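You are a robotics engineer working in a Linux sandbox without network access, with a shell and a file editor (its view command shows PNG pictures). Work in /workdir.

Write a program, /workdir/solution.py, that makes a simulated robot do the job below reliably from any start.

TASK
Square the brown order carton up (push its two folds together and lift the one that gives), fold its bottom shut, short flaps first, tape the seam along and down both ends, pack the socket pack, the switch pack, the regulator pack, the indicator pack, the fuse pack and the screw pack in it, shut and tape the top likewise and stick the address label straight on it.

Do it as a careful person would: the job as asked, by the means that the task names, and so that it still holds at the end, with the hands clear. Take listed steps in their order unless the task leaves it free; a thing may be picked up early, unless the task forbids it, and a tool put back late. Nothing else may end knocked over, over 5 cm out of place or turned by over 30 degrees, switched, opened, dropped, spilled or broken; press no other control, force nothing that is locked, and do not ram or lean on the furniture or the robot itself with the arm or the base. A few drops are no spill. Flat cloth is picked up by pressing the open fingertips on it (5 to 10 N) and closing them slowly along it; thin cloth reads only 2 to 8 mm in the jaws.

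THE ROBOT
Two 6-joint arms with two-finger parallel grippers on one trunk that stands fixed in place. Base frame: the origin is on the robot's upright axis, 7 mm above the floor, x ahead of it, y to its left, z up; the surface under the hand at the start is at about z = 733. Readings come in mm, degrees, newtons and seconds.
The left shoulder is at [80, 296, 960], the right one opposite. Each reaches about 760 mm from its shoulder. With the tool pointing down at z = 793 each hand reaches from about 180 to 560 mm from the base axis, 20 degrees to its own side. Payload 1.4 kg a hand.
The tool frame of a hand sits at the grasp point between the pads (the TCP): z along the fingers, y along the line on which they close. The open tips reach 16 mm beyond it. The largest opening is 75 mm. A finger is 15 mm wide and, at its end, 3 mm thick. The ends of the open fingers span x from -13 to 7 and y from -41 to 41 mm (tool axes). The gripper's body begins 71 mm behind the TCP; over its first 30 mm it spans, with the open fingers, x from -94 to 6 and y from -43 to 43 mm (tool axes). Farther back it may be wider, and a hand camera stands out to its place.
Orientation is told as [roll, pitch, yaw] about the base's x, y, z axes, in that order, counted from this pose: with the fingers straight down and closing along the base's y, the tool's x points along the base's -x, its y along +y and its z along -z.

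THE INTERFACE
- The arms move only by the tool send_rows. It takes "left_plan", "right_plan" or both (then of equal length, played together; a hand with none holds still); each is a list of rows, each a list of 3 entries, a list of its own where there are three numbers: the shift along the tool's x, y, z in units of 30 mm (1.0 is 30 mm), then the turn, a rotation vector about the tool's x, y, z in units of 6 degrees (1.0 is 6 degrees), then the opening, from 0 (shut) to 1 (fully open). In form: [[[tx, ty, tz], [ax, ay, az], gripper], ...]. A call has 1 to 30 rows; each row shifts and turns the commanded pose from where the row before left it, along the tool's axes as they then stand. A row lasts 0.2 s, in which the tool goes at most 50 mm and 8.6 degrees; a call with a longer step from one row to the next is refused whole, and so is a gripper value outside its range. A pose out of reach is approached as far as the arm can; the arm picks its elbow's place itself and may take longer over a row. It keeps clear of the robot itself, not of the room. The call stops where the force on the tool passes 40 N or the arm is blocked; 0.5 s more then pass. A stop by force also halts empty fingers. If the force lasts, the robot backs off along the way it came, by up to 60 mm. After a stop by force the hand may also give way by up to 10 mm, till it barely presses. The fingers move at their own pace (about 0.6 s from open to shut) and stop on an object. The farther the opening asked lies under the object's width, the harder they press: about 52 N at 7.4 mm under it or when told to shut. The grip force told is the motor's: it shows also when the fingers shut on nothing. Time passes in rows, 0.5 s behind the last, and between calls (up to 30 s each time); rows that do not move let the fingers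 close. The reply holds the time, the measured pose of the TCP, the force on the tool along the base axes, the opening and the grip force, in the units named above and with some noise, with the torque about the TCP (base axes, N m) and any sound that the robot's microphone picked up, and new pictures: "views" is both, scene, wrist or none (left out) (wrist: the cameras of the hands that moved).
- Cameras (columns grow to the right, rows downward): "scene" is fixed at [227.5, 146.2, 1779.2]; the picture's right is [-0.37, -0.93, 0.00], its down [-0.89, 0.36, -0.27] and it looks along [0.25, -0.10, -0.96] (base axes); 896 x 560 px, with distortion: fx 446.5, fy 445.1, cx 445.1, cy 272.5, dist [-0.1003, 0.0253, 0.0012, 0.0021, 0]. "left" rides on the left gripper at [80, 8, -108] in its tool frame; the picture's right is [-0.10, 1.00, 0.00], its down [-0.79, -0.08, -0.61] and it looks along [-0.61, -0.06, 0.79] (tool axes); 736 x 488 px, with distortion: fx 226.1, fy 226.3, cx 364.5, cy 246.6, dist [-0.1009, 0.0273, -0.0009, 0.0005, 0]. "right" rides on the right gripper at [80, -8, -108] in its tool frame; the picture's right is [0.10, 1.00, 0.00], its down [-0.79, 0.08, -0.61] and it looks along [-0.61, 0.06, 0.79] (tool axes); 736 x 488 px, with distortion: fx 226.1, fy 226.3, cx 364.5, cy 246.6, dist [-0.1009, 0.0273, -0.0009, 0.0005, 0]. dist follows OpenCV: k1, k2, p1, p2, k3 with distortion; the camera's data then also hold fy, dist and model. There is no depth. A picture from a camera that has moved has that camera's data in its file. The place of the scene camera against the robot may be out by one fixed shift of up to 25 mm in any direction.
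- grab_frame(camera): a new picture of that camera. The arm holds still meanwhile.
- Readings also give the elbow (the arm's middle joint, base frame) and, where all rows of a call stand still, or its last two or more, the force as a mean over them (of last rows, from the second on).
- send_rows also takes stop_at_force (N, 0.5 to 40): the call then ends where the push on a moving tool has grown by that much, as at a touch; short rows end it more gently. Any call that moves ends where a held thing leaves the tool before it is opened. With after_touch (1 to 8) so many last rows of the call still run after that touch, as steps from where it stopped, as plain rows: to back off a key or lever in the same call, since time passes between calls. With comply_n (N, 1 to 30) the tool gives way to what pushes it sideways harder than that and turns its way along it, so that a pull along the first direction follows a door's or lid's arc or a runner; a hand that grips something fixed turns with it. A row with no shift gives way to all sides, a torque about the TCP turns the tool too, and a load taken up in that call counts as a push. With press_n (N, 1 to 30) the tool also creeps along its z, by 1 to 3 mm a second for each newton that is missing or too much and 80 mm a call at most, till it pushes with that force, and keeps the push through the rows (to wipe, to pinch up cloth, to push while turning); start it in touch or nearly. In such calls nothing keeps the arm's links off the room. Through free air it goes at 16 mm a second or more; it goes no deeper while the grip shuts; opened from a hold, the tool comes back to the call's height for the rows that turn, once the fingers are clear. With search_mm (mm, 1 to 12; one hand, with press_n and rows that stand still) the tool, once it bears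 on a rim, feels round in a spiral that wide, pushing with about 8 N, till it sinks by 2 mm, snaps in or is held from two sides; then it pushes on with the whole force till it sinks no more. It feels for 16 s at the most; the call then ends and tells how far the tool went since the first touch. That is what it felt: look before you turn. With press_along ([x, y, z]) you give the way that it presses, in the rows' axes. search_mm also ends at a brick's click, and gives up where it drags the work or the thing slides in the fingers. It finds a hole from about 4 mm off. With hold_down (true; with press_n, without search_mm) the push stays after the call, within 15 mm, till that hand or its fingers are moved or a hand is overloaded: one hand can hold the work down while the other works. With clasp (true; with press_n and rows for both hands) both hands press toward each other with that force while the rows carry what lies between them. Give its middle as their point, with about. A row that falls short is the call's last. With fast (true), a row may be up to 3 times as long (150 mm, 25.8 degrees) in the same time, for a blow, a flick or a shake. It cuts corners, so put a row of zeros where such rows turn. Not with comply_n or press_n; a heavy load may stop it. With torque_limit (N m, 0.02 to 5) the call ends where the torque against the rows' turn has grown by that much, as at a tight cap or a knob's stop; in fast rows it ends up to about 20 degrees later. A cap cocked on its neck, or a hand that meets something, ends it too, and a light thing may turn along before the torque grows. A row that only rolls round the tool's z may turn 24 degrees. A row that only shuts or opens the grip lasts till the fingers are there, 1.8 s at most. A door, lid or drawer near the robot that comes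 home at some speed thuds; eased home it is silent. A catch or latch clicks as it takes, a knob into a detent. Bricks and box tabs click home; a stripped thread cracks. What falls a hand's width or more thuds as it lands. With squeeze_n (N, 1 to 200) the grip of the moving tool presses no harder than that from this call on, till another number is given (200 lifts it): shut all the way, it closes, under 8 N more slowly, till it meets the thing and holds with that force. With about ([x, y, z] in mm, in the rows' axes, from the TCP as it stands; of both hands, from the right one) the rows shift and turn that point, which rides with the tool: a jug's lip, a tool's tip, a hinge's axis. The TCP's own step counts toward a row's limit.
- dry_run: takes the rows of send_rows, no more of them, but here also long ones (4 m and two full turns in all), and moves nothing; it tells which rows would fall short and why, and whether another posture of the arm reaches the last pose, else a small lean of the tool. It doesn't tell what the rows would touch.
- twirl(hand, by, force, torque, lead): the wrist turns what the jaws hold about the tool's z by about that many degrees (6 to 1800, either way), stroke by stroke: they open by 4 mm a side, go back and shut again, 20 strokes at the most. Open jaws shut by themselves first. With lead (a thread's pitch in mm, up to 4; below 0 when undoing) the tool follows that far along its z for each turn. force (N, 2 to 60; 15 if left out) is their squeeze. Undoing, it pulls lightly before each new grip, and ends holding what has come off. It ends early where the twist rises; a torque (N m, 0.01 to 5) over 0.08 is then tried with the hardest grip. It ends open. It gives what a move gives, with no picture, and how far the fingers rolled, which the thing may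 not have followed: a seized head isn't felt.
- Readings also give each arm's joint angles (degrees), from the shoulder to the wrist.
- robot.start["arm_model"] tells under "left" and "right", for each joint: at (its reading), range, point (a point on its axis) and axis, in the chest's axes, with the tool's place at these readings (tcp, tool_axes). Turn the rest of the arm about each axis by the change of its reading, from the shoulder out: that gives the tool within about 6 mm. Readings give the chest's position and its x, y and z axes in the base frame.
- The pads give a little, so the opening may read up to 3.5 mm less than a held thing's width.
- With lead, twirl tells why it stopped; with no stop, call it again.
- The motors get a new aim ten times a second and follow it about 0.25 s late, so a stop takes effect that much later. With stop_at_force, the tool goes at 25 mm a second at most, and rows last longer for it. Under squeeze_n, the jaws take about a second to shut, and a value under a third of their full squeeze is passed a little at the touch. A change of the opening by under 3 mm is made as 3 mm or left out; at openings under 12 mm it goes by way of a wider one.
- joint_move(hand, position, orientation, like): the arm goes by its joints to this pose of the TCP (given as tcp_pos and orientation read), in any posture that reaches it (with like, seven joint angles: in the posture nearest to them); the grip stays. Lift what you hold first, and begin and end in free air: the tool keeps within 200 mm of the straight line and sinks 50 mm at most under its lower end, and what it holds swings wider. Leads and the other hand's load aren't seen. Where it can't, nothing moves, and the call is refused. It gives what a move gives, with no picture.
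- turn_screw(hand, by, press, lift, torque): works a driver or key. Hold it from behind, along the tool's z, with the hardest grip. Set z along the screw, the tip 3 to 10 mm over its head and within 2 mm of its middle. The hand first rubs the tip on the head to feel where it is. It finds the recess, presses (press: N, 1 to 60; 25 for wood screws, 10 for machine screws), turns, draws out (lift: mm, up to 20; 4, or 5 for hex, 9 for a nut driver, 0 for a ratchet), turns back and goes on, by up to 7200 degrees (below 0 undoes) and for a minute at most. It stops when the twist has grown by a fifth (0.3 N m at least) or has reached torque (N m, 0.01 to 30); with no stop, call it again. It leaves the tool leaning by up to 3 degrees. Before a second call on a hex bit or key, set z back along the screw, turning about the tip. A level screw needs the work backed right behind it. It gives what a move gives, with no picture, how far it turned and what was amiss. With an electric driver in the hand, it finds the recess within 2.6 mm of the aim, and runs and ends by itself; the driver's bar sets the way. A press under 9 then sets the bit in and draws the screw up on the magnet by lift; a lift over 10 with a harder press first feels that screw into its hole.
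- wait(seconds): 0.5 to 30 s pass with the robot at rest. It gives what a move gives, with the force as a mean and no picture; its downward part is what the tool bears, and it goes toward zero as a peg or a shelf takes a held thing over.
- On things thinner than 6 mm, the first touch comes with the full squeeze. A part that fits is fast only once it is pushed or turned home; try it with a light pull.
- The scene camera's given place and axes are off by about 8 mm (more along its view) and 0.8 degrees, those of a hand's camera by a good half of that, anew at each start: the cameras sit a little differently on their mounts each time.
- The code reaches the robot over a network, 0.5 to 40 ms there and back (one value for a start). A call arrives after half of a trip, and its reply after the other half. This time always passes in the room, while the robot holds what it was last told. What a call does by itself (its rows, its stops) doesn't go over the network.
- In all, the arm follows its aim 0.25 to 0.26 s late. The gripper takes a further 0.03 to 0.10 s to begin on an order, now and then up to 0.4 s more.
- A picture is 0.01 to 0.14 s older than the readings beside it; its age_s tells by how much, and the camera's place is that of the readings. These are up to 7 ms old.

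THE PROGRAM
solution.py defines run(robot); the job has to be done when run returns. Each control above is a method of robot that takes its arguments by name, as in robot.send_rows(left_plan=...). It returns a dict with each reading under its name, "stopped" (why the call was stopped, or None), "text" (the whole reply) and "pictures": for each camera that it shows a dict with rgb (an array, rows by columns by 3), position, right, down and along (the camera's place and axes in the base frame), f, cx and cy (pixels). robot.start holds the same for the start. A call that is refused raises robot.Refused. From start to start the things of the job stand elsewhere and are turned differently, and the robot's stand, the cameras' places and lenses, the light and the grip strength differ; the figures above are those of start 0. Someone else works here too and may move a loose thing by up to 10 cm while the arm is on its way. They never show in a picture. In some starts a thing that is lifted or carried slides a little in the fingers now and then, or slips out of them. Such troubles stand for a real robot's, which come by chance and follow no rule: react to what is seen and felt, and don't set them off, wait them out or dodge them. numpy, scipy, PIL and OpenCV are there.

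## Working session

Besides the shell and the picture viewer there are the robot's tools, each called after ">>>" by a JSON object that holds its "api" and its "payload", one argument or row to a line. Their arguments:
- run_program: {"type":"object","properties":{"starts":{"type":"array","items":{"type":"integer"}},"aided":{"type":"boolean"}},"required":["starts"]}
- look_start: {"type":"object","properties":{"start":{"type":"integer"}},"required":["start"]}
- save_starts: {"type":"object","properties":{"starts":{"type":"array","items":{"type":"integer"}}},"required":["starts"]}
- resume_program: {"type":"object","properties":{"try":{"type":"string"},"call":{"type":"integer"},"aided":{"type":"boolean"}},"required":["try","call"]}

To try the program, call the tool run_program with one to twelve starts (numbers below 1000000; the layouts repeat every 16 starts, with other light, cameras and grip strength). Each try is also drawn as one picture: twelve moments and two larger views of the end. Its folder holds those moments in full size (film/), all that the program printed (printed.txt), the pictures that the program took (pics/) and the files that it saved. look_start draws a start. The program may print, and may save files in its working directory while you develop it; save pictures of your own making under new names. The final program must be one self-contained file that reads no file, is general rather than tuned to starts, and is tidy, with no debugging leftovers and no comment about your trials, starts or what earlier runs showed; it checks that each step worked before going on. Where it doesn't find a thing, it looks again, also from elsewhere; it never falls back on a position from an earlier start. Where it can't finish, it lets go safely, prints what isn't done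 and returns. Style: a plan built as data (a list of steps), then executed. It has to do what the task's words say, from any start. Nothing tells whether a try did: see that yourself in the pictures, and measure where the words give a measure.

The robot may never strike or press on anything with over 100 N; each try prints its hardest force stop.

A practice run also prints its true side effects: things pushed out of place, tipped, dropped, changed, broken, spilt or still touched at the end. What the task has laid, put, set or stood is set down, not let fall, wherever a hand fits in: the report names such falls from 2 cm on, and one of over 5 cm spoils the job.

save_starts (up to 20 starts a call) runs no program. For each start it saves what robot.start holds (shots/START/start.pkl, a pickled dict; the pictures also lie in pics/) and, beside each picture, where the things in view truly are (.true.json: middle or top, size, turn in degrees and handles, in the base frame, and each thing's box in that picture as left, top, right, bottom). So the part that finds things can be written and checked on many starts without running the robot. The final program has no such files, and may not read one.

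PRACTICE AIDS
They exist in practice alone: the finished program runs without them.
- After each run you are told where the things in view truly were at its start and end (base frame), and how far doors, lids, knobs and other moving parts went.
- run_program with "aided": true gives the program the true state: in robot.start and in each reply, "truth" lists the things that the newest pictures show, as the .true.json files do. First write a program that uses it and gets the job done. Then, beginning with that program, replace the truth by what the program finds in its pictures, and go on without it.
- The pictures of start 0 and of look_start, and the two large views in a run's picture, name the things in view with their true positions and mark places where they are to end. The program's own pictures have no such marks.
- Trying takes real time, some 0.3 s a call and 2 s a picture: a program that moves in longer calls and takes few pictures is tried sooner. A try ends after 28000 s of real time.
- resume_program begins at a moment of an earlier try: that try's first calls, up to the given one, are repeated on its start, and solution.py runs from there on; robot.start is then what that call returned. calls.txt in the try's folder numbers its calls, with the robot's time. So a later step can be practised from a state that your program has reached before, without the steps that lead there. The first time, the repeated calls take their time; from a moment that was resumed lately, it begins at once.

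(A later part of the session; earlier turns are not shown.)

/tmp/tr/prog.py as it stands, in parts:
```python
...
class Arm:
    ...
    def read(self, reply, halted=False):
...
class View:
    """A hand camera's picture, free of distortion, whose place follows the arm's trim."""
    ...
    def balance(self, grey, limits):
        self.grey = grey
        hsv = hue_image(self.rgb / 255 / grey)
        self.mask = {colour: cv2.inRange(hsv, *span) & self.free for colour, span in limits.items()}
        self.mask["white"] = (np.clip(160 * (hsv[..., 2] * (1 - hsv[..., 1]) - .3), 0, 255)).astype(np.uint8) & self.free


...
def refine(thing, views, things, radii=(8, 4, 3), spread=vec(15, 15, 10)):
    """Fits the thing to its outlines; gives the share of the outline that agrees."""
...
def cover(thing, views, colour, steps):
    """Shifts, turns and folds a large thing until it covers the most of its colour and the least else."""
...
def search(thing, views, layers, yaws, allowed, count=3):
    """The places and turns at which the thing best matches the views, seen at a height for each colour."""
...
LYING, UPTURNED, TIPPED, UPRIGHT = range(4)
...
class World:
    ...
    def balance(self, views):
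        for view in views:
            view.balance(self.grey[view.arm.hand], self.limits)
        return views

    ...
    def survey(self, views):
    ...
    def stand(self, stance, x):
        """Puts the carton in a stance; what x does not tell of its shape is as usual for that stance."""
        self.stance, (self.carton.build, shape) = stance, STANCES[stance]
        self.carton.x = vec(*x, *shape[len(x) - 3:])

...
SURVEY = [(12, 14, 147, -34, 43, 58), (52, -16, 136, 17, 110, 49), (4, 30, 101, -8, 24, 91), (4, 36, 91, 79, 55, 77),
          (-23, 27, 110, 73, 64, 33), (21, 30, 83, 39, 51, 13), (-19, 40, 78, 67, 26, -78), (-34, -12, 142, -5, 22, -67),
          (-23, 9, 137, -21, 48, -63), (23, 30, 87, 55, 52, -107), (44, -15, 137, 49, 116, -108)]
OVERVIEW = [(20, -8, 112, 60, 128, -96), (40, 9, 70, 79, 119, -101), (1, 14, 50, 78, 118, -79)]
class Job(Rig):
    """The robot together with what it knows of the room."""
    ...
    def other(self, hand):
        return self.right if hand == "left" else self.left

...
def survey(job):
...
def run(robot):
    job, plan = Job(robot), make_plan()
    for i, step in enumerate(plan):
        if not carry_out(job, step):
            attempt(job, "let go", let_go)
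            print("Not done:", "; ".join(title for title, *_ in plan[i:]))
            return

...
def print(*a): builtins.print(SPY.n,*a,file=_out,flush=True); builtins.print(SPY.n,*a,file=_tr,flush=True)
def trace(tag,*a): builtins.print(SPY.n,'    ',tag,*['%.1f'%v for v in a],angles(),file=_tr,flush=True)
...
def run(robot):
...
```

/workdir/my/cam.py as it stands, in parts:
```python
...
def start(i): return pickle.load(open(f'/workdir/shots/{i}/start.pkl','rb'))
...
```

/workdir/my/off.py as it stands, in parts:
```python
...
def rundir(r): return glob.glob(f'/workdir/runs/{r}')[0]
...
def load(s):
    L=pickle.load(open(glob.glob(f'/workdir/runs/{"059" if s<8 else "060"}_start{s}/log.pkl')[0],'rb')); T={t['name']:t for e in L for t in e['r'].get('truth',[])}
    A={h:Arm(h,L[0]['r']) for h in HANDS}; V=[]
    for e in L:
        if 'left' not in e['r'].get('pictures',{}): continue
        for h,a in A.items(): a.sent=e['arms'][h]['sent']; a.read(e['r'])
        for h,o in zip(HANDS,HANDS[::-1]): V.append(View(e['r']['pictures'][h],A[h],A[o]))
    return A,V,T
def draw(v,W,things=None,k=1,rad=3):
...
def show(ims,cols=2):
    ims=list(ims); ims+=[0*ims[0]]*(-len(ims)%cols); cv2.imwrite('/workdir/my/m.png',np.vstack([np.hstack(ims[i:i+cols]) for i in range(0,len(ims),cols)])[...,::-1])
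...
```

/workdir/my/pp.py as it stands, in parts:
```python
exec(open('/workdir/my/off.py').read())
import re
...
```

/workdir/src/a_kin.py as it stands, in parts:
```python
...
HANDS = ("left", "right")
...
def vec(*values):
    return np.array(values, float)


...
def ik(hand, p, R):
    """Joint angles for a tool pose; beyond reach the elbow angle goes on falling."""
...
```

```bash
cd /workdir && cat my/off.py; cat src/c_see.py
```

```text
"""offline loader"""
import pickle,glob,sys,time,os
sys.path.insert(0,'/workdir/my'); os.makedirs('/tmp/off',exist_ok=True); os.chdir('/tmp/off')
for f in sorted(glob.glob('/workdir/src/*.py'))+['/workdir/my/dev.py']: exec(compile(open(f).read(),f,'exec'))
from builtins import print
SPY=types.SimpleNamespace(n=0,last={})
def rundir(r): return glob.glob(f'/workdir/runs/{r}')[0]
def log(r): return pickle.load(open(rundir(r)+'/log.pkl','rb'))
def shot(r,n):
    """job, views of the pictures taken at call n"""
    S=log(r)['shots']; k=[e['n'] for e in S].index(n); e=S[k]; job=loads(e['job']); SPY.last={'truth':list(e['truth'].values())}
    ids=sorted({os.path.basename(f).split('_')[0] for f in glob.glob(rundir(r)+'/pics/*.png')},key=int)[-len(S):]
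    V=[View(dict(p,rgb=cv2.imread(f'{rundir(r)}/pics/{ids[k]}_{h}.png')[...,::-1].copy()),job.arm[h],job.other(h)) for h,p in e['pictures'].items()]
    return job,job.world.balance(V) if job.world.grey else V
def load(s):
    L=pickle.load(open(glob.glob(f'/workdir/runs/{"059" if s<8 else "060"}_start{s}/log.pkl')[0],'rb')); T={t['name']:t for e in L for t in e['r'].get('truth',[])}
    A={h:Arm(h,L[0]['r']) for h in HANDS}; V=[]
    for e in L:
        if 'left' not in e['r'].get('pictures',{}): continue
        for h,a in A.items(): a.sent=e['arms'][h]['sent']; a.read(e['r'])
        for h,o in zip(HANDS,HANDS[::-1]): V.append(View(e['r']['pictures'][h],A[h],A[o]))
    return A,V,T
def draw(v,W,things=None,k=1,rad=3):
    i=cv2.resize(v.rgb,None,fx=k,fy=k,interpolation=cv2.INTER_CUBIC); eye=v.pose()[0]
    for t in things or W.things:
        for c,sd in t.parts():
            C=sd.reshape(-1,3)
            for a,b in outline(sd,eye):
                P=(v.project(np.linspace(C[a],C[b],8))+.5)*k-.5; P=P[abs(P).max(1)<3000]
                if len(P)>1: cv2.polylines(i,[(P*16).astype(np.int32)],False,(0,255,255),1,cv2.LINE_AA,4)
        if rad:
            for r in edges(v,t,W.things,rad)[0][2]: cv2.circle(i,tuple(((r[:2]/r[2]*v.focus+v.middle+.5)*k).astype(int).tolist()),2,(255,0,255),-1)
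    return i
def show(ims,cols=2):
    ims=list(ims); ims+=[0*ims[0]]*(-len(ims)%cols); cv2.imwrite('/workdir/my/m.png',np.vstack([np.hstack(ims[i:i+cols]) for i in range(0,len(ims),cols)])[...,::-1])
def mockjob(L):
    job=Job(types.SimpleNamespace(start=pickle.load(open(f'/workdir/shots/{L}/start.pkl','rb')))); W=job.world
    W.level,X,tr,W.board.x,W.corner=pickle.load(open(f'/tmp/cal{L}.pkl','rb'))
    for t,x in zip(W.things,X): t.x=x
    for a,x in zip(W.arms.values(),tr): a.trim=x
    job.station=choose_station(W); return job
def freefit(v,W):
    p0,R0=v.pose(); best=(-1,)
    things=[t for t in W.things if not t.holder]; C=[t.corners() for t in things]
    for s in ((0,0,0),(12,0,0),(12,0,-12),(0,0,-12),(22,0,-5)):
        x=vec(*s,0,0,0)
        for rad in (14,9,6,4,3):
            v.pose=lambda x=x:(p0+x[:3],from_rotvec(x[3:])@R0)
            M=[edges(v,t,W.things,rad)[0] for t in things]
            x,r=solve(lambda x:np.concatenate([misses((p0+x[:3],from_rotvec(x[3:])@R0),c,m) for c,m in zip(C,M)]),x,vec(15,15,15,3,3,3),max(.8,rad/5),3,np.zeros(6))
        best=max(best,(np.exp(-r*r/2).sum(),list(x)))
    x=vec(*best[1]); v.pose=lambda:(p0+x[:3],from_rotvec(x[3:])@R0); tcp=v.arm.place(v.q)[0]
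    return round(best[0]),x,x[:3]+(from_rotvec(x[3:])-np.eye(3))@(tcp-p0)
def plot(x,Y,title='',w=420,h=250):
    im=np.full((h,w,3),255,np.uint8); Y=np.array(Y).reshape(len(x),-1); lo,hi=min(Y.min(),0),max(Y.max(),0); x0,x1=min(x),max(x)
    X=lambda v:int(35+(v-x0)/(x1-x0+1e-9)*(w-45)); Z=lambda v:int(h-20-(v-lo)/(hi-lo+1e-9)*(h-40))
    def ticks(a,b): st=min(s for s in (.1,.2,.5,1,2,5,10,20,50,100,200,500) if (b-a)/s<8); return np.arange(math.ceil(a/st)*st,b+1e-9,st)
    for t in ticks(lo,hi): cv2.line(im,(35,Z(t)),(w,Z(t)),(215,215,215) if t else (120,120,120)); cv2.putText(im,'%g'%round(t,1),(2,Z(t)+4),0,.4,(0,0,0))
    for t in ticks(x0,x1): cv2.line(im,(X(t),15),(X(t),h-15),(215,215,215)); cv2.putText(im,'%g'%round(t,1),(X(t)-10,h-3),0,.4,(0,0,0))
    for y,c in zip(Y.T,((255,0,0),(0,160,0),(0,0,255),(200,150,0))):
        for a,b in zip(x,y): cv2.circle(im,(X(a),Z(b)),2,c,-1)
    cv2.putText(im,title,(40,12),0,.45,(0,0,0)); return im


# ---------------------------------------------------------------- seeing

def colours(shift=0.0, card=.4):
    """Lowest and highest hue, saturation and brightness (the table's is 1), for the packs' shift of hue
    and the carton's saturation."""
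    return {"brown": ((20, .55 * card, .22), (46, card + .25, 9)),
            "green": ((90, .28, .15), (150, 1, 9)),
            "yellow": ((39 + shift / 2, 1.1 * card, .18), (64, 1, 9)),
            "orange": ((11 + shift, 1.22 * card, .16), (32 + shift, 1, 9)),
            "red": ((-24, .38, .15), (11 + shift, 1, 9)),
            "navy": ((185, .11, .1), (245, .7, 1)),
            "pale": ((-40, 0, .15), (320, .55 * card, 9)),
            "scarlet": ((-22, .3, .15), (15, 1, 9)),
            "amber": ((17, card + .1, .15), (42, 1, 9))}


def lookup(image, pixels):
    pixels = pixels.astype(np.float32)
    return cv2.remap(image, pixels[..., 0], pixels[..., 1], cv2.INTER_LINEAR) / np.float32(255)


def patch(across, along, z=0):
    """Points a millimetre apart that fill a level rectangle of these half sides; a row for each step along."""
    return np.stack(np.meshgrid(np.arange(-across, across + 1), np.arange(-along, along + 1), z), -1)[:, :, 0]


def hue_image(rgb):
    hsv = cv2.cvtColor(rgb.astype(np.float32), cv2.COLOR_RGB2HSV)
    hsv[..., 0] = (hsv[..., 0] + 40) % 360 - 40
    return hsv


def own_hand(width):
    """Solids, in the tool's axes, that cover the gripper as its own camera sees it."""
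    parts = [block(-98, 10, -56, 56, -110, -62), block(-80, -6, -40, 40, -260, -110)]
    for side in (1, -1):
        inner = width / 2 - 2
        parts.append(np.array([block(-90, 10, inner, inner + 46, -70, 0)[0],
                               block(-9, 10, inner, inner + 9, 0, 19)[1]]) * (1, side, 1))
    return parts


class View:
    """A hand camera's picture, free of distortion, whose place follows the arm's trim."""

    def __init__(self, picture, arm, other):
        self.arm, self.q = arm, arm.q
        p, R = arm.told
        self.seat = (R.T @ (picture["position"] - p),
                     R.T @ np.array([picture[axis] for axis in ("right", "down", "along")]).T)
        self.focus, self.middle = vec(picture["f"], picture.get("fy", picture["f"])), vec(picture["cx"], picture["cy"])
        lens = np.vstack([np.column_stack([np.diag(self.focus), self.middle]), EZ])
        raw = cv2.undistort(picture["rgb"], lens, vec(*picture.get("dist", np.zeros(5))))
        self.rgb = cv2.GaussianBlur(raw, (0, 0), .6)
        self.free = self.unblocked(raw.any(-1), other)

    def pose(self):
        p, R = self.arm.place(self.q)
        return p + R @ (self.seat[0] + self.arm.trim[15:18]), R @ from_rotvec(self.arm.trim[18:]) @ self.seat[1]

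    def rays(self, pixels):
        """Unit rays in the camera's axes."""
        rays = np.concatenate([(pixels - self.middle) / self.focus, np.ones((*pixels.shape[:-1], 1))], -1)
        return rays / np.linalg.norm(rays, axis=-1, keepdims=True)

    def project(self, points):
        eye, axes = self.pose()
        local = (points - eye) @ axes
        return local[..., :2] / np.maximum(local[..., 2:], .1) * self.focus + self.middle

    def unblocked(self, filled, other):
        """The part of the picture that neither hand nor arm hides."""
        height, width = filled.shape
        rays = self.rays(np.stack(np.meshgrid(np.arange(1.5, width, 4), np.arange(1.5, height, 4)), -1))
        hidden = np.zeros(rays.shape[:2], bool)
        for solid in own_hand(self.arm.width):
            hidden |= pierced(faces(solid), self.seat[0] + self.arm.trim[15:18], rays @ self.seat[1].T)
        eye, axes = self.pose()
        own, others = (arm.balls(arm.posture(arm.q))[:ARM_BALLS] for arm in (self.arm, other))
        for *centre, radius in (*others, *own[WRIST_BALL:]):
            local = (centre - eye) @ axes
            hidden |= rays @ local > math.sqrt(max(0, local @ local - (radius + 10) ** 2))
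        shown = cv2.resize((~hidden).astype(np.uint8), (width, height)) & filled
        return 255 * cv2.erode(shown, np.ones((5, 5)))

    def tint(self):
        """The colour cast, from the many grey pixels."""
        pixels = self.rgb[::4, ::4].reshape(-1, 3)
        logs = np.log(pixels[(pixels.max(1) < 245) & (pixels.min(1) > 25)])
        return np.exp(np.median(logs - logs.mean(1, keepdims=True), 0))

    def balance(self, grey, limits):
        self.grey = grey
        hsv = hue_image(self.rgb / 255 / grey)
        self.mask = {colour: cv2.inRange(hsv, *span) & self.free for colour, span in limits.items()}
        self.mask["white"] = (np.clip(160 * (hsv[..., 2] * (1 - hsv[..., 1]) - .3), 0, 255)).astype(np.uint8) & self.free


class Thing:
    """Something made of coloured prisms. On the table, x is its place, its turn and whatever else shapes it;
    in a hand, x is how far it has slid and turned between the jaws."""

    def __init__(self, name, world, build, x=NOTHING, weight=(0, NOTHING), bulk=()):
        self.name, self.world, self.build, self.x = name, world, build, np.array(x, float)
        self.weight, self.bulk = weight, np.array(bulk, float)
        self.holder = self.grasp = self.source = None

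    def seat(self, x=None):
        """The tool's pose in the thing's own axes."""
        x = self.x if x is None else x
        return Way(self.grasp.p + self.grasp.R @ (x[0], 0, x[1]), self.grasp.R @ rot(EY, x[2]))

    def pose(self, x=None):
        if self.holder is None:
            return self.world.pose(self.x if x is None else x)
        (p, R), seat = self.holder.place(self.holder.q), self.seat(x)
        return p - R @ seat.R.T @ seat.p, R @ seat.R.T

    def parts(self, x=None):
        x = self.x if x is None else x
        origin, axes = self.pose(x)
        return [(colour, origin + solid @ axes.T) for colour, solid in self.build(*x[3:])]

    def corners(self, x=None):
        return np.vstack([solid.reshape(-1, 3) for _, solid in self.parts(x)])


def outline(solid, eye):
    """The pairs of corners that bound a prism as seen from the eye, each pair in the same sense."""
    normals, offsets = faces(solid)
    front, n = normals @ eye > offsets, solid.shape[1]
    rays = solid.reshape(-1, 3) - eye
    return [(a, b) if cross(rays[a], rays[b]) @ rays.mean(0) < 0 else (b, a) for i in range(n)
            for a, b, other in ((i, (i + 1) % n, n), (n + i, n + (i + 1) % n, n + 1), (i, n + i, (i - 1) % n))
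            if front[i] != front[other]]


def edges(view, thing, things, radius):
    """Where the thing's outline truly runs: the two corners of each edge and a ray that touches it.
    Also gives the number of outline points that were in sight."""
    eye, found, first, tried = view.pose()[0], [np.zeros((0, 5))], 0, 0
    parts = thing.parts()
    hiding = [faces(solid) for other in things if other is not thing for _, solid in other.parts()]
    for colour, solid in parts:
        corners, start = solid.reshape(-1, 3), first
        first += len(corners)
        spots = [(i, j, t) for i, j in outline(solid, eye) for length in [norm(corners[i] - corners[j])] if length > 8
                 for t in np.linspace(0, 1, int(length / (5 + length / 30)) + 2)[1:-1]]
        if not colour or not spots:
            continue
        i, j, t = map(np.array, zip(*spots))
        along = corners[j] - corners[i]
        points = corners[i] + t[:, None] * along
        outward = np.cross(along, points - eye)
        outward *= (np.sign(((points - corners.mean(0)) * outward).sum(1)) / np.linalg.norm(outward, axis=1))[:, None]
        pixels = view.project(points)
        keep = lookup(view.free, pixels[None])[0] > .5
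        if not keep.any():
            continue
        for planes in hiding + [faces(other) for shade, other in parts if shade and other is not solid]:
            keep &= ~pierced(planes, eye, points + 2 * outward - eye)
        tried += keep.sum()
        normals = (view.project(points + along * 1e-3) - pixels)[:, ::-1] * (1, -1)
        normals *= (np.sign(((view.project(points + outward) - pixels) * normals).sum(1))
                    / (np.linalg.norm(normals, axis=1) + 1e-12))[:, None]
        scale = np.clip(np.linalg.norm(points - eye, axis=1, keepdims=True) / 226, .25, 1)
        good, true = crossings(view, colour, pixels, normals, round(radius / scale.mean()))
        found.append(np.column_stack([start + i, start + j, scale * view.rays(true)])[keep & good])
    found = np.vstack(found)
    return (found[:, 0].astype(int), found[:, 1].astype(int), found[:, 2:]), tried


def crossings(view, colour, pixels, normals, radius):
    """Along each normal: whether the colour gives way to something grey, and exactly where."""
    steps = np.arange(-radius - 4, radius + 4.1, .5)
    lines = pixels[:, None] + steps[:, None] * normals[:, None]
    total = np.cumsum(lookup(view.mask[colour], lines), 1)
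    drop = (2 * total[:, 8:-8] - total[:, 2:-14] - total[:, 14:-2]) / 6 * (1 - .004 * abs(steps[8:-8]))
    near = np.take_along_axis(lines, (drop.argmax(1)[:, None] + np.arange(1, 16))[..., None], 1)
    shades = lookup(view.rgb, near) / view.grey
    inside, outside = shades[:, :3].mean(1), shades[:, -3:].mean(1) + 1e-6
    good = (drop.max(1) > (.08 if colour == "white" else .7)) & (lookup(view.free, near).min(1) > .5)
    telling = inside - outside
    telling -= .95 * outside * ((telling * outside).sum(1) / (outside ** 2).sum(1))[:, None]
    share = np.einsum("nkc,nc->nk", shades[:, 2:-2] - outside[:, None], telling)
    share = np.clip(share / (((inside - outside) * telling).sum(1)[:, None] + 1e-9), 0, 1)
    return good & (outside.min(1) > .68 * outside.max(1)), near[:, 2] + normals * (share.sum(1)[:, None] / 2 - .25)


def misses(pose, corners, match):
    """How far the matched rays pass outside their edges: in pixels or, from close by, in millimetres."""
    (eye, axes), (i, j, rays) = pose, match
    normals = np.cross(corners[i] - eye, corners[j] - eye)
    return 226 * (normals * (rays @ axes.T)).sum(1) / np.linalg.norm(normals, axis=1)


def refine(thing, views, things, radii=(8, 4, 3), spread=vec(15, 15, 10)):
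    """Fits the thing to its outlines; gives the share of the outline that agrees."""
    start = thing.x.copy()
    for radius in radii:
        found = [(view.pose(), *edges(view, thing, things, radius)) for view in views]

        def residuals(x):
            corners = thing.corners(x)
            return np.concatenate([misses(pose, corners, match) for pose, match, _ in found])

        thing.x, r = solve(residuals, thing.x, spread, max(.8, radius / 5), centre=start)
    return float(np.exp(-r * r / 3).sum() / (15 + sum(tried for *_, tried in found)))


def cover(thing, views, colour, steps):
    """Shifts, turns and folds a large thing until it covers the most of its colour and the least else."""
    worth = [cv2.resize(2 * view.mask[colour].astype(np.float32) - view.free, None, fx=.25, fy=.25,
                        interpolation=cv2.INTER_AREA) / 255 for view in views]
    start = thing.x.copy()

    def score(x):
        solids, total = np.array([solid.reshape(-1, 3) for _, solid in thing.parts(x)]), 0
        for view, chart in zip(views, worth):
            shadow = np.zeros(chart.shape, np.uint8)
            for pixels in np.clip(4 * view.project(solids) - 6, -1e4, 1e4).astype(np.int32):
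                cv2.fillConvexPoly(shadow, cv2.convexHull(pixels), 1, shift=4)
            total += chart[shadow > 0].sum()
        return total - 15 * (abs(x - start) / steps).sum()

    best = score(start)
    for scale in (1, 1, 1, 1, 1, .5, .5, .5, .25, .25, .12):
        for step in scale * np.vstack([sign * np.diag(steps)[steps > 1] for sign in (1, -1)]):
            value = score(thing.x + step)
            if value > best:
                best, thing.x = value, thing.x + step
    return best


CELL = 4
GRID = np.stack(np.meshgrid(np.arange(40, 960, CELL), np.arange(-840, 960, CELL), 0, indexing="ij"), -1)[:, :, 0]


def paint(chart, points, value, origin=GRID[0, 0]):
    """Fills the hull of some points on a chart of the table."""
    cells = (points.reshape(-1, 3) - origin)[:, 1::-1] / CELL
    cv2.fillConvexPoly(chart, cv2.convexHull((16 * cells).astype(np.int32)), value, shift=4)


def gaps(shapes):
    """A function that tells how far points lie from the nearest of these shapes, seen from above."""
    chart = np.ones(GRID.shape[:2], np.uint8)
    for shape in shapes:
        paint(chart, shape, 0)
    chart = CELL * cv2.distanceTransform(chart, cv2.DIST_L2, 5)

    def gap(points):
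        cells = np.clip(np.rint((points - GRID[0, 0])[..., :2] / CELL).astype(int), 0, np.array(chart.shape) - 1)
        return chart[cells[..., 0], cells[..., 1]]

    return gap


def overhead(views, colour, z):
    """For each cell of a level plane, the share of the views that show the colour there."""
    seen, count, points = 0, .02, (GRID + z * EZ).astype(np.float32)
    for view in views:
        pixels, sight = view.project(points), view.pose()[0] - points
        weight = np.maximum(sight[..., 2], 0) ** 2 / np.einsum("ijk,ijk->ij", sight, sight)
        seen, count = seen + weight * lookup(view.mask[colour], pixels), count + weight * lookup(view.free, pixels)
    return (seen / count).astype(np.float32)


def search(thing, views, layers, yaws, allowed, count=3):
    """The places and turns at which the thing best matches the views, seen at a height for each colour."""
    charts = {colour: overhead(views, colour, z) for colour, z in layers.items()}
    charts = {colour: np.maximum(chart, np.percentile(chart, 70)) for colour, chart in charts.items()}
    parts, scores = thing.build(*thing.x[3:]), []
    half = int(max(np.linalg.norm(solid[..., :2], axis=-1).max() for _, solid in parts) / CELL) + 5
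    for yaw in yaws:
        score = 0
        for colour, chart in charts.items():
            inside, whole = np.zeros((2, 2 * half + 1, 2 * half + 1), np.uint8)
            for shade, solid in parts:
                for image, value in ((whole, 1), (inside, int(shade == colour))):
                    paint(image, solid @ rot(EZ, yaw).T, value, -half * CELL)
            around = cv2.dilate(whole, cv2.getStructuringElement(cv2.MORPH_ELLIPSE, (7, 7))) - inside
            score = score + cv2.filter2D(chart, -1, inside / inside.sum() - around / around.sum())
        scores.append(score * allowed)
    best, turn, places = np.max(scores, 0), np.argmax(scores, 0), []
    for _ in range(count):
        cell = np.unravel_index(best.argmax(), best.shape)
        places.append((float(best[cell]), vec(*GRID[cell][:2], yaws[turn[cell]])))
        best[np.linalg.norm(GRID - GRID[cell], axis=-1) < 30] = 0
    return [place for score, place in places if score >= .6 * places[0][0]]


def landmark(views, colour):
    """A small patch of one colour that many views agree on: its place, and each view's ray to it."""
    blobs = []
    for view in views:
        count, labels, stats, middles = cv2.connectedComponentsWithStats(view.mask[colour])
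        cut = np.unique(labels[cv2.erode(view.free, np.ones((5, 5)), borderValue=0) < 1])
        eye, axes = view.pose()
        for k in range(1, count):
            ray = view.rays(middles[k])
            far = (eye[2] - 760) / max(-(axes @ ray)[2], .02)
            if k not in cut and stats[k, 4] > 40 and 25 < far * math.sqrt(stats[k, 4] * ray[2] ** 3) / 226 < 130:
                blobs.append((view, ray, eye, axes @ ray, eye + far * axes @ ray))
    options = [(point, [(view, ray) for view, ray, eye, way, _ in blobs if unit(point - eye) @ way > cs(10)[0]])
               for *_, point in blobs]
    return max(options, key=lambda option: len({id(view) for view, _ in option[1]}), default=(NOTHING, []))
```

```bash
cd /workdir && cat src/d_world.py
```

```text
# ---------------------------------------------------------------- the things of the job

PACKS = {"socket pack": ("green", (50, 62, 44)), "switch pack": ("navy", (50, 62, 44)),
         "regulator pack": ("orange", (50, 60, 42)), "indicator pack": ("red", (48, 60, 28)),
         "fuse pack": ("yellow", (48, 60, 32)), "screw pack": ("white", (40, 55, 30))}
# The carton, outside: half its length and width, its board, and a flap's length.
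LONG, WIDE, BOARD, FLAP = 113.5, 78.5, 3.5, 75.0
# How high the short flaps' creases lie over the table.
UPTURNED_RIM, UPRIGHT_RIM = 178.0, 106.0
# The length of the table; a wall stands at its right end.
TABLE = 1400


def pack_shape(colour, size):
    x, y, z = size
    return [(colour, block(-x / 2, x / 2, -y / 2, y / 2, z - .1 if colour == "white" else 0, z))]


def pack_builds(name):
    """A pack's shapes: lying on its broad face, and standing on either narrow one."""
    colour, (x, y, z) = PACKS[name]
    return [partial(pack_shape, colour, size) for size in ((x, y, z), (z, y, x), (z, x, y))]


def size_of(pack):
    return pack.build.args[1]


def lying_carton(opening):
    """The carton on its front wall, top flaps towards x; its end walls stand at the opening angle."""
    c, s = cs(opening)
    inner = [vec(110, BOARD), vec(-110, BOARD), vec(-110 - 150 * c, BOARD + 150 * s), vec(110 - 150 * c, BOARD + 150 * s)]
    walls = []
    for a, b, half in zip(inner, inner[1:] + inner[:1], (128.5, 125, 128.5, 125)):
        out = BOARD * unit(vec(a[1] - b[1], b[0] - a[0]))
        walls.append(("brown", prism([a, b, b + out, a + out], -half, half)[..., [2, 0, 1]]))
    return walls


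def standing_carton(rim, opening, *folds):
    """The carton with four flaps up, folded by these angles: the left, right, far and near one."""
    parts = [block(-WIDE, WIDE, -LONG, LONG, 0, BOARD)] if rim == UPRIGHT_RIM else []
    for side, fold in zip((90, -90, 0, 180), folds):
        out, half, height = (LONG, WIDE, rim) if side % 180 else (WIDE, LONG, rim + BOARD)
        flap = block(-BOARD / 2, BOARD / 2, BOARD - half, half - BOARD, 0, FLAP) @ rot(EY, -fold).T
        parts += [solid @ rot(EZ, side).T for solid in (block(out - BOARD, out, -half, half, 0, height),
                                                        flap + (out - BOARD / 2, 0, height))]
    return [("brown", solid - solid[..., :1] * cs(opening)[0] * EY) for solid in parts]


def tipped_carton(opening):
    """The carton on its back wall, its shut bottom towards x."""
    solid = block(-100, 85, -LONG, LONG, 0, 2 * WIDE)
    return [("brown", solid + (solid[..., 2:] - WIDE) * cs(opening)[0] * EY)]


# The carton's shape, and what shapes it at first, after each quarter turn away from the robot.
STANCES = [(lying_carton, (90,)), (partial(standing_carton, UPTURNED_RIM), (90, 0, 0, 0, 0)),
           (tipped_carton, (90,)), (partial(standing_carton, UPRIGHT_RIM), (90, 0, 0, 0, 0))]
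LYING, UPTURNED, TIPPED, UPRIGHT = range(4)
GUN_BULK = [(-45, 0, 30, 16), (-10, 0, 30, 16), (103, 0, 30, 28), (153, 0, 30, 28), (103, 50, 30, 28),
            (153, 50, 30, 28), (195, -15, 27, 25), (233, -33, 15, 14), (233, -33, 45, 14)]


def gun_shape():
    """The tape gun on its side, from the middle of its handle: head, roll, hub and handle."""
    return [(None, prism([(50, -30), (247, -45), (247, -19), (150, 50)], 0, 54)),
            ("amber", prism(disc(128.5, 25, 53), 5.5, 54.5)), ("scarlet", prism(disc(128.5, 25, 33), 54, 55)),
            ("scarlet", block(-59.5, 67, -10, 10, 15, 44.5))]


def feeder_shape():
    """The feeder, from the middle of its label, whose free end lies towards -x."""
    return [(None, block(-33, 85, -60, 60, 0, 75)), ("white", block(-57, 57, -38, 38, 75.4, 75.5))]


def board_shape():
    """The board with the instructions, from the middle of its foot."""
    return [("white", block(0, 2, -211, 211, 6, 307) @ rot(EY, 30).T)]


class World:
    """Where the things are, as far as the hands' cameras have shown."""

    def __init__(self, arms):
        self.arms, self.level, self.grey, self.limits = arms, 741.0, {}, colours()
        self.carton, self.stance = Thing("carton", self, lying_carton, (0, 0, 0, 2)), LYING
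        self.gun = Thing("tape gun", self, gun_shape, weight=(4.5, vec(115, 15, 26)), bulk=GUN_BULK)
        self.feeder = Thing("label feeder", self, feeder_shape)
        self.board = Thing("board", self, board_shape)
        self.packs = [Thing(name, self, pack_builds(name)[0], weight=(.8, z / 2 * EZ),
                            bulk=[(i * (x / 2 - 11), j * (y / 2 - 11), 14, 14) for i in (-1, 1) for j in (-1, 1)])
                      for name, (_, (x, y, z)) in PACKS.items()]
        self.things = [self.carton, self.gun, self.feeder, *self.packs]
        self.corner, self.loose, self.stances = NOTHING, (), ()

    def pose(self, x):
        return vec(x[0], x[1], self.level), rot(EZ, x[2])

    def tabletop(self, *bounds):
        """A block in the axes of the table, counted from its near left corner."""
        origin, axes = self.pose(self.corner)
        return origin + block(*bounds) @ axes.T

    def brinks(self):
        return [self.tabletop(-500, 0, -1800, 200), self.tabletop(-500, 900, -20, 400)]

    def solids(self, *without):
        standing = [thing for thing in (*self.things, self.board) if thing not in without and thing.holder is None]
        return [self.tabletop(-600, 900, -TABLE - 300, -TABLE, 0, 900),
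                *(solid for thing in standing for _, solid in thing.parts())]

    def learn_colours(self, views):
        spots = GRID[65:165:2, 80:330:2] + self.level * EZ
        for hand, arm in self.arms.items():
            own = [view for view in views if view.arm is arm]
            tint = np.median([view.tint() for view in own], 0)
            shades = np.vstack([lookup(view.rgb, pixels)[lookup(view.free, pixels) > .9]
                                for view in own for pixels in [view.project(spots)]]) / tint
            self.grey[hand] = tint * np.median(shades.max(1)[shades.min(1) > .75 * shades.max(1)])
        self.balance(views)
        green, brown = (np.median(hue_image(np.vstack([view.rgb[view.mask[colour] > 0][::9] / view.grey
                                                       for view in views])[None])[0], 0) for colour in ("green", "brown"))
        self.limits = colours(float(np.clip(green[0] - 119, -9, 9)), float(brown[1]))
        self.balance(views)

    def balance(self, views):
        for view in views:
            view.balance(self.grey[view.arm.hand], self.limits)
        return views

    def adjust(self, residuals, x, spread, noise, rounds):
        """Fits both arms' trims together with some further unknowns."""
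        left, right = self.arms.values()

        def whole(y):
            left.trim, right.trim = y[:21].copy(), y[21:42].copy()
            return residuals(y[42:])

        y, _ = solve(whole, np.concatenate([left.trim, right.trim, x]), np.concatenate([TRIM_SPREAD, TRIM_SPREAD, spread]),
                     noise, rounds, np.concatenate([TRIM, TRIM, x]))
        return y[42:]

    def trim_roughly(self, views):
        marks = [landmark(views, colour) for colour in ("green", "yellow", "red", "orange")]

        def residuals(x):
            poses = {view: view.pose() for view in views}
            return 226 * np.concatenate([unit((point - poses[view][0]) @ poses[view][1]) - ray
                                         for point, (_, sights) in zip(x.reshape(-1, 3), marks) for view, ray in sights])

        x = np.concatenate([point for point, _ in marks])
        for noise in (15, 4):
            x = self.adjust(residuals, x, np.tile((60, 60, 8), len(marks)), noise, 3)

    def trim_finely(self, views, things, radii):
        for radius in radii:
            matches = [(view, k, match) for view in views for k, thing in enumerate(things)
                       for match, _ in [edges(view, thing, self.things, radius)] if len(match[0])]

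            def residuals(x):
                self.level, halos = x[-1], x[3::4]
                for thing, values in zip(things, x[:-1].reshape(-1, 4)):
                    thing.x[:3] = values[:3]
                poses, corners = {view: view.pose() for view in views}, [thing.corners() for thing in things]
                return np.concatenate([misses(poses[view], corners[k], match) - halos[k]
                                       for view, k, match in matches])

            x = vec(*np.ravel([(*thing.x[:3], 0) for thing in things]), self.level)
            self.adjust(residuals, x, vec(*(20, 20, 10, .2) * len(things), 20), max(.8, radius / 5), 2)

    def spot(self, thing, views, known, exact=True):
        """Searches the whole table for a thing, away from those known; gives how well it fits."""
        allowed = np.ones(GRID.shape[:2], np.uint8)
        for other in known:
            for _, solid in other.parts() if other is not thing else ():
                paint(allowed, solid, 0)
        paint(allowed, np.vstack([self.board.corners(), self.board.corners() + 400 * EX]), 0)
        layers = {colour: self.level + solid[..., 2].max() for colour, solid in thing.build(*thing.x[3:]) if colour}
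        yaws = range(-180, 180, 6) if thing is self.gun else range(-90, 90, 6)
        places, fits = search(thing, views, layers, yaws, cv2.erode(allowed, np.ones((7, 7)))), []
        thing.x[:3] = places[0]
        if not exact:
            return None
        for place in places:
            for turn in (0, 90) if thing in self.packs else (0,):
                thing.x[:3] = place + turn * EZ
                fits.append((refine(thing, views, known), list(thing.x)))
        fit, thing.x[:] = max(fits)
        return fit

    def seek(self, thing, views):
        """The same, on each of the faces that the thing may lie on."""
        fits, builds = [], pack_builds(thing.name) if thing in self.packs and len(views) > 2 else [thing.build]
        for k, build in enumerate(builds):
            thing.build = build
            fits.append((self.spot(thing, views, self.things) - .04 * bool(k), k, list(thing.x)))
        fit, k, thing.x[:] = max(fits)
        thing.build = builds[k]
        return fit

    def find_board(self, views):
        """Fits the board, beginning where its brown drawings show."""
        def fit(x, y):
            self.board.x = vec(x - 55, y, 0)
            return refine(self.board, views, [], (24, 24, 20, 16, 12, 6, 3), vec(90, 90, 10)), self.board.x

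        chart = cv2.blur(overhead(views, "brown", self.level + 90), (95, 45)) * (GRID[..., 0] > 620)
        places = [GRID.reshape(-1, 3)[chart.argmax(), :2], *itertools.product((770, 670, 870), range(-300, 401, 100))]
        self.board.x = first_good(itertools.starmap(fit, places), .6)[1]

    def find_corner(self, views):
        """The table's near edge and its ends: the lines along which the picture changes most."""
        chart = np.log(overhead(views, "white", self.level) + .2)
        middles = np.array([thing.corners().mean(0) for thing in self.things])

        def contrast(point, inward, span):
            if ((middles - point) @ inward).min() < 15:
                return -np.inf
            line = point + np.arange(*span, 12)[:, None] * cross(EZ, inward)
            inner, outer = lookup(chart, np.array([np.maximum(line, (140, -999, 0)) + side * inward - GRID[0, 0]
                                                   for side in (4, -4)])[..., 1::-1] / CELL) * 255
            return np.clip(inner - outer, -.1, .15).sum()

        _, near, yaw = max((contrast(near * EX, heading(yaw), (-450, 650)), near, yaw)
                           for near in range(150, 460, 3) for yaw in np.arange(-22, 22, .5))
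        along = heading(yaw + 90)
        ends = [near * EX + ((middles - near * EX) @ along).min() * along - spare * along for spare in range(190, 320, 3)]
        right = max(ends, key=lambda end: contrast(end, along, (-650, -20))
                    + sum(abs(contrast(end + TABLE * along, -along, (x, x + 200))) for x in (20, 220, 420)))
        self.corner = right + TABLE * along + yaw * EZ

    def turn_carton_right(self, views):
        """Of the flat carton's two like turns, takes the one that has its flaps' slits in the right place."""
        origin, axes = self.carton.pose()
        other = vec(*(origin - 150 * axes[:, 1])[:2], wrap(self.carton.x[2] + 180), 2)

        def slits(x):
            origin, axes = self.carton.pose(x)
            points = origin + np.array([[(t, u, 11) for u in range(-56, -23)] for t in (-110, -90, -70, 70, 90, 110)]) @ axes.T
            lines = [line for view in views for pixels in [view.project(points)]
                     for line in lookup(view.rgb, pixels)[..., 0][lookup(view.free, pixels).min(1) > .5]]
            return np.mean([line.min() / (np.median(line) + 1e-6) for line in lines])

        self.carton.x = min(self.carton.x, other, key=slits)

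    def survey(self, views):
        self.learn_colours(views)
        self.trim_roughly(views)
        self.find_board(views)
        for i, thing in enumerate(self.things):
            self.spot(thing, views, self.things[:i], False)
        self.turn_carton_right(views)
        self.trim_finely(views, self.things, (14, 8, 5))
        self.turn_carton_right(views)
        self.find_board(views)
        fits = {thing: self.seek(thing, views) for thing in self.things[1:]}
        self.trim_finely(views, [self.carton, *(thing for thing in fits if fits[thing] > .25)], (4, 3))
        self.find_corner(views)

    def find_carton(self, views, anywhere):
        """Fits the carton's place, turn and squareness, and the folds of its loose flaps."""
        carton = self.carton
        stiff = self.stance == UPRIGHT or self.stance == UPTURNED and carton.x[4] > 60
        steps = vec(25, 25, 12, 20 if self.stance == LYING else .9 if stiff else 4,
                    *(30 if i in self.loose else .01 for i in range(4, 8)))[:len(carton.x)]
        if anywhere:
            cover(carton, views, "brown", steps)
        fit = refine(carton, views, self.things, spread=vec(15, 15, 10, *steps[3:] / 5))
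        if stiff:
            carton.x[3] = np.clip(carton.x[3], 87, 93)
        return fit

    def stand(self, stance, x):
        """Puts the carton in a stance; what x does not tell of its shape is as usual for that stance."""
        self.stance, (self.carton.build, shape) = stance, STANCES[stance]
        self.carton.x = vec(*x, *shape[len(x) - 3:])

    def tell_stance(self, views):
        """After a turn that may have failed, keeps the stance that fits best; the tipped carton shows less outline."""
        place, fits = self.carton.x[:3], []
        for stance, shape in self.stances:
            self.stand(stance, (*place, *shape))
            fits.append((self.find_carton(views, True) + .1 * (stance == TIPPED), stance, shape))
        _, stance, shape = max(fits)
        self.stand(stance, (*place, *shape))

    def find(self, thing, views, anywhere=True):
        """Looks for a thing where it was and then everywhere; tells whether it was found."""
        before = thing.x.copy(), thing.build
        if thing is self.carton:
            fit = self.find_carton(views, anywhere)
        else:
            fit = refine(thing, views, self.things, (12, 6, 3))
            if anywhere and (fit < .6 or thing in self.packs and len(views) > 2):
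                near = thing.x.copy(), thing.build
                anew = self.seek(thing, views) - .1 * (norm((thing.x - near[0])[:2]) > 30)
                if anew < fit:
                    thing.x, thing.build = near
                fit = max(fit, anew)
        note(self, thing, before[0], fit)  #DEV
        found = fit >= .3 and (anywhere or abs(thing.x - before[0])[:3].max() < 12)
        if not found:
            thing.x, thing.build = before
        return found
```

```bash
cd /workdir && python3 - <<'E'
import glob,re,numpy as np
out=[];pre=[]
for f in sorted(glob.glob('runs/09*/trace.txt')+glob.glob('runs/1[01]*/trace.txt')):
    L=open(f).read().splitlines(); 
    for i,l in enumerate(L):
        if re.search(r'   tape \d',l):
            for m in L[i+1:i+12]:
                g=re.search(r'see carton \[([^\]]*)\] d \[[^\]]*\] ([\d.]+)',m)
                if g:
                    x=[float(v) for v in g.group(1).split()]
                    if len(x)==8: out.append((min(x[6:]),max(x[6:]),float(g.group(2)),f.split('/')[1],m.split()[0]))
                    break
            for m in L[:i][::-1]:
                g=re.search(r'see carton \[([^\]]*)\] d \[[^\]]*\] ([\d.]+)(.*)',m)
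                if g and len(g.group(1).split())==8:
                    pre.append((g.group(1).split()[6:],g.group(3)[-34:])); break
out.sort(); print(len(out)); 
for o in out[:14]: print(o)
print(np.percentile([o[0] for o in out],(5,25,50,75,95)))
for p in pre[-14:]: print(p)
E
```

```text
162
(81.0, 92.0, 0.6, '093_start124', '246')
(82.0, 90.0, 0.59, '102_start161', '324')
(84.0, 92.0, 0.68, '106_start169', '264')
(84.0, 97.0, 0.63, '111_start184', '265')
(85.0, 93.0, 0.56, '114_start196', '251')
(86.0, 87.0, 0.52, '093_start119', '232')
(86.0, 88.0, 0.64, '111_start180', '249')
(86.0, 89.0, 0.54, '096_start129', '278')
(86.0, 94.0, 0.55, '102_start152', '269')
(87.0, 87.0, 0.64, '114_start203', '273')
(87.0, 88.0, 0.6, '096_start131', '239')
(87.0, 88.0, 0.6, '096_start139', '249')
(87.0, 89.0, 0.6, '102_start155', '267')
(87.0, 90.0, 0.51, '114_start199', '239')
[86.05 89.   90.   92.75 96.  ]
(['55', '55'], ' [5 -1 0] lw87 bb53 lb91 rb92 fb53')
(['61', '57'], '[4 -2 -0] lw87 bt53 lt91 rt92 ft53')
(['53', '53'], '[3 -5 -0] lw87 bb53 lb93 rb91 fb53')
(['59', '56'], '[4 -4 -0] lw87 bt53 lt90 rt93 ft53')
(['54', '59'], ' [3 -4 0] lw87 bb53 lb92 rb91 fb53')
(['58', '55'], '[3 -4 -0] lw87 bt53 lt91 rt92 ft53')
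(['55', '53'], ' [6 -3 1] lw87 bb53 lb91 rb92 fb53')
(['59', '56'], ' [5 -3 0] lw87 bt53 lt91 rt91 ft53')
(['54', '53'], '[5 -3 -0] lw87 bb53 lb91 rb91 fb53')
(['61', '57'], ' [4 -4 0] lw87 bt53 lt91 rt90 ft53')
(['54', '53'], ' [5 -2 1] lw87 bb53 lb91 rb91 fb53')
(['60', '57'], '[2 -3 -0] lw87 bt53 lt90 rt92 ft53')
(['54', '53'], ' [7 -2 0] lw87 bb53 lb94 rb91 fb53')
(['62', '58'], ' [5 -3 1] lw87 bt53 lt92 rt91 ft53')
```

```bash
cd /workdir && cat src/e_job.py | sed -n '/def overview/,$p' | head -120; cat runs/115_start225/pics/331_left.json | head -c 900; echo; grep -n "class Arm" -A48 src/b_arm.py | head -110
```

```text
    def overview(self):
        views, hands = [], [hand for hand, arm in self.arm.items() if not arm.load[0]]
        for q in OVERVIEW:
            self.travel(**{hand: self.arm[hand].posture(q, 75) for hand in hands})
            views += self.views(*hands)
        return views

    def find(self, thing, views=None):
        """Finds a thing in these views, or from over it, or else from all round."""
        if not any(self.world.find(thing, look()) for look in
                   [lambda: views] * bool(views) + [partial(self.behold, thing), self.overview]):
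            raise Trouble(f"the {thing.name} is nowhere to be seen")

    def approach(self, thing, **goals):
        """Goes to poses beside a thing and makes sure that the thing is still there; gives the views from there."""
        before = thing.x.copy()
        self.travel(**goals)
        views = self.views(*goals)
        if self.world.find(thing, views, False):
            return views
        self.find(thing)
        if abs(thing.x - before)[:3].max() > 15:
            raise Trouble(f"the {thing.name} lies elsewhere now")
        self.travel(**goals)
        return self.views(*goals)


def survey(job):
    views = []
    job.swing(**{hand: arm.posture(HOME, 75) for hand, arm in job.arm.items()})
    for q in SURVEY + OVERVIEW:
        job.swing(**{hand: arm.posture(q) for hand, arm in job.arm.items()})
        views += job.shoot(*HANDS)
    job.world.survey(views)
    job.station = choose_station(job.world)
    for arm in job.arm.values():
        arm.rest()


def choose_station(world):
    """Where the carton is worked on: between the arms, well on the table and clear of the feeder."""
    edge = world.corner[:2] @ cs(world.corner[2]) / cs(world.corner[2])[0]
    x = np.clip(edge + 110, 425, 460)
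    return vec(x, max(10, *(y + 305 - max(0, far - x - 100) for far, y, _ in world.feeder.corners())), 0)
{"position": [223.7, 190.5, 1134.0], "right": [0.6946, 0.7186, 0.0344], "down": [0.2152, -0.2531, 0.9432], "along": [0.6866, -0.6477, -0.3304], "f": 226.1, "cx": 364.5, "cy": 246.6, "fy": 226.3, "dist": [-0.1009, 0.0273, -0.0009, 0.0005, 0], "model": "radial", "age_s": 0.095}
87:class Arm:
88-    """Turns readings into true places, and true goals and pushes into commands."""
89-
90-    def __init__(self, hand, reply):
91-        self.hand, self.trim, self.lead = hand, TRIM.copy(), np.zeros(6)
92-        self.unload()
93-        self.read(reply, True)
94-        self.grip = min(75, self.width)
95-
96-    def unload(self):
97-        """The load is a weight and its place in the tool's axes; the cargo is the balls that fill what is held."""
98-        self.load, self.cargo = (0, NOTHING), np.zeros((0, 4))
99-
100-    def read(self, reply, halted=False):
101-        self.reading = {"position": reply[self.hand + "_tcp_pos"], "orientation": reply[self.hand + "_orientation"],
102-                        "like": reply[self.hand + "_joint angles"]}
103-        self.told = vec(*self.reading["position"]), from_rpy(self.reading["orientation"])
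104-        self.width = reply[self.hand + "_grip_width"]
105-        if halted:
106-            self.sent = self.told
107-        q = ik(self.hand, *self.told)
108-        self.lag = ik(self.hand, *self.sent) - q
109-        self.q = q - FLEX * self.lag
110-        if halted:
111-            self.rest()
112-
113-    def rest(self):
114-        self.goal, self.q_goal = self.posture(self.q), self.q
115-
116-    def made_up(self, q, p, R, sense):
117-        """The robot makes up for a wrist offset by a shift of the tool, as far as a small change of the joints can."""
118-        change = ik(self.hand, p + sense * 3.6 * self.trim[3] * EX, R) - q
119-        return q + change / max(1, abs(change).max() / 7.8)
120-
121-    def place(self, q):
122-        trim, foot = self.trim, shoulder(self.hand)
123-        q = q + trim[:6] + vec(0, *trim[6:10], 0) * gravity(self.hand, q)
124-        p, R = fk(self.hand, self.made_up(q, *fk(self.hand, q), 1))
125-        lean = from_rotvec(vec(*trim[13:15], 0))
126-        return foot + trim[10:13] + lean @ (p - foot), lean @ R
127-
128-    def joints(self, way):
129-        trim, foot = self.trim, shoulder(self.hand)
130-        lean = from_rotvec(vec(*trim[13:15], 0))
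131-        pose = foot + lean.T @ (way.p - foot - trim[10:13]), lean.T @ way.R
132-        q = self.made_up(ik(self.hand, *pose), *pose, -1) - trim[:6]
133-        return q - vec(0, *trim[6:10], 0) * gravity(self.hand, q)
134-
135-    def posture(self, q, grip=None):
```

>>> {"api": "save_starts", "payload": {
  "starts": [225,196]
}}

```text
shots/225: start.pkl, pics/000_scene.true.json, pics/000_right.true.json, pics/000_left.true.json
shots/196: start.pkl, pics/000_scene.true.json, pics/000_right.true.json, pics/000_left.true.json
```

```bash
cd /workdir && ls runs/113_start196/pics | grep left.png | tr '\n' ' ' | cut -c1-900; cat > my/rep.py <<'E'
exec(open('/workdir/my/off.py').read())
import json
def replay(run):
    s=int(run.split('start')[1]); st=pickle.load(open(f'/workdir/shots/{s}/start.pkl','rb')); job=Job(types.SimpleNamespace(start=st))
    seat={h:View(st['pictures'][h],job.arm[h],job.other(h)).seat for h in HANDS}
    def views(n):
        P={h:dict(json.load(open(f'{rundir(run)}/pics/{n:03d}_{h}.json')),rgb=cv2.imread(f'{rundir(run)}/pics/{n:03d}_{h}.png')[...,::-1].copy()) for h in HANDS}
        for h,p in P.items():
            p['position']=np.array(p['position']); u,_,vt=np.linalg.svd(np.array([p[a] for a in ('right','down','along')]).T@seat[h][1].T); R=u@vt
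            a=job.arm[h]; a.told=(p['position']-R@seat[h][0],R); a.q=ik(h,*a.told); a.width=75
        return [View(P[h],job.arm[h],job.other(h)) for h in HANDS]
    ids=sorted(int(os.path.basename(f)[:3]) for f in glob.glob(rundir(run)+'/pics/0*_left.png'))[1:1+len(SURVEY+OVERVIEW)]
    job.world.survey([v for n in ids for v in views(n)])
    return job,lambda n:job.world.balance(views(n))
E
cat > /tmp/r.py <<'E'
exec(open('/workdir/my/rep.py').read())
job,views=replay('115_start225'); W=job.world; V=views(331); ims=[]
for x in ((455,-10,60),(460,-5,58),(450,-12,62),(458,-14,56)):
    W.stand(UPTURNED,(*x,88,90,90,90,90)); W.loose=(6,7); c=W.carton
    cover(c,V,'brown',vec(25,25,12,.9,.01,.01,30,30)); a=c.x.copy()
    f=refine(c,V,W.things,spread=vec(15,15,10,.18,.002,.002,6,6)); print(a.round(),c.x.round(),round(f,2))
    if not ims: ims=[draw(v,W,[c],2,0)[100:640,400:1100] for v in V]
show(ims)
E
timeout 300 python3 /tmp/r.py
```

```text
000_left.png 004_left.png 006_left.png 009_left.png 011_left.png 014_left.png 016_left.png 019_left.png 021_left.png 024_left.png 026_left.png 029_left.png 031_left.png 034_left.png 036_left.png 054_left.png 067_left.png 074_left.png 081_left.png 083_left.png 096_left.png 109_left.png 138_left.png 147_left.png 168_left.png 173_left.png 178_left.png 182_left.png 205_left.png 214_left.png 287_left.png 294_left.png 296_left.png 298_left.png 300_left.png 309_left.png 382_left.png 386_left.png 390_left.png 398_left.png 406_left.png 410_left.png 412_left.png 417_left.png 428_left.png 430_left.png 435_left.png 446_left.png 449_left.png 455_left.png 463_left.png 465_left.png 471_left.png 479_left.png 481_left.png 486_left.png 497_left.png 500_left.png 506_left.png 514_left.png 519_left.png 539_left.png 544_left.png 549_left.png 554_left.png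 577_left.png 585_left.png 656_left.png 661_left.png 667
[461 -10 63 88 90 90 90 94] [455 -9 62 88 90 90 75 91] 0.6
[460 -8 64 88 90 90 90 90] [455 -9 62 88 90 90 76 89] 0.61
[460 -9 62 88 90 90 90 90] [455 -9 62 88 90 90 75 89] 0.61
[458 -8 62 88 90 90 90 90] [454 -9 62 88 90 90 75 89] 0.61
```

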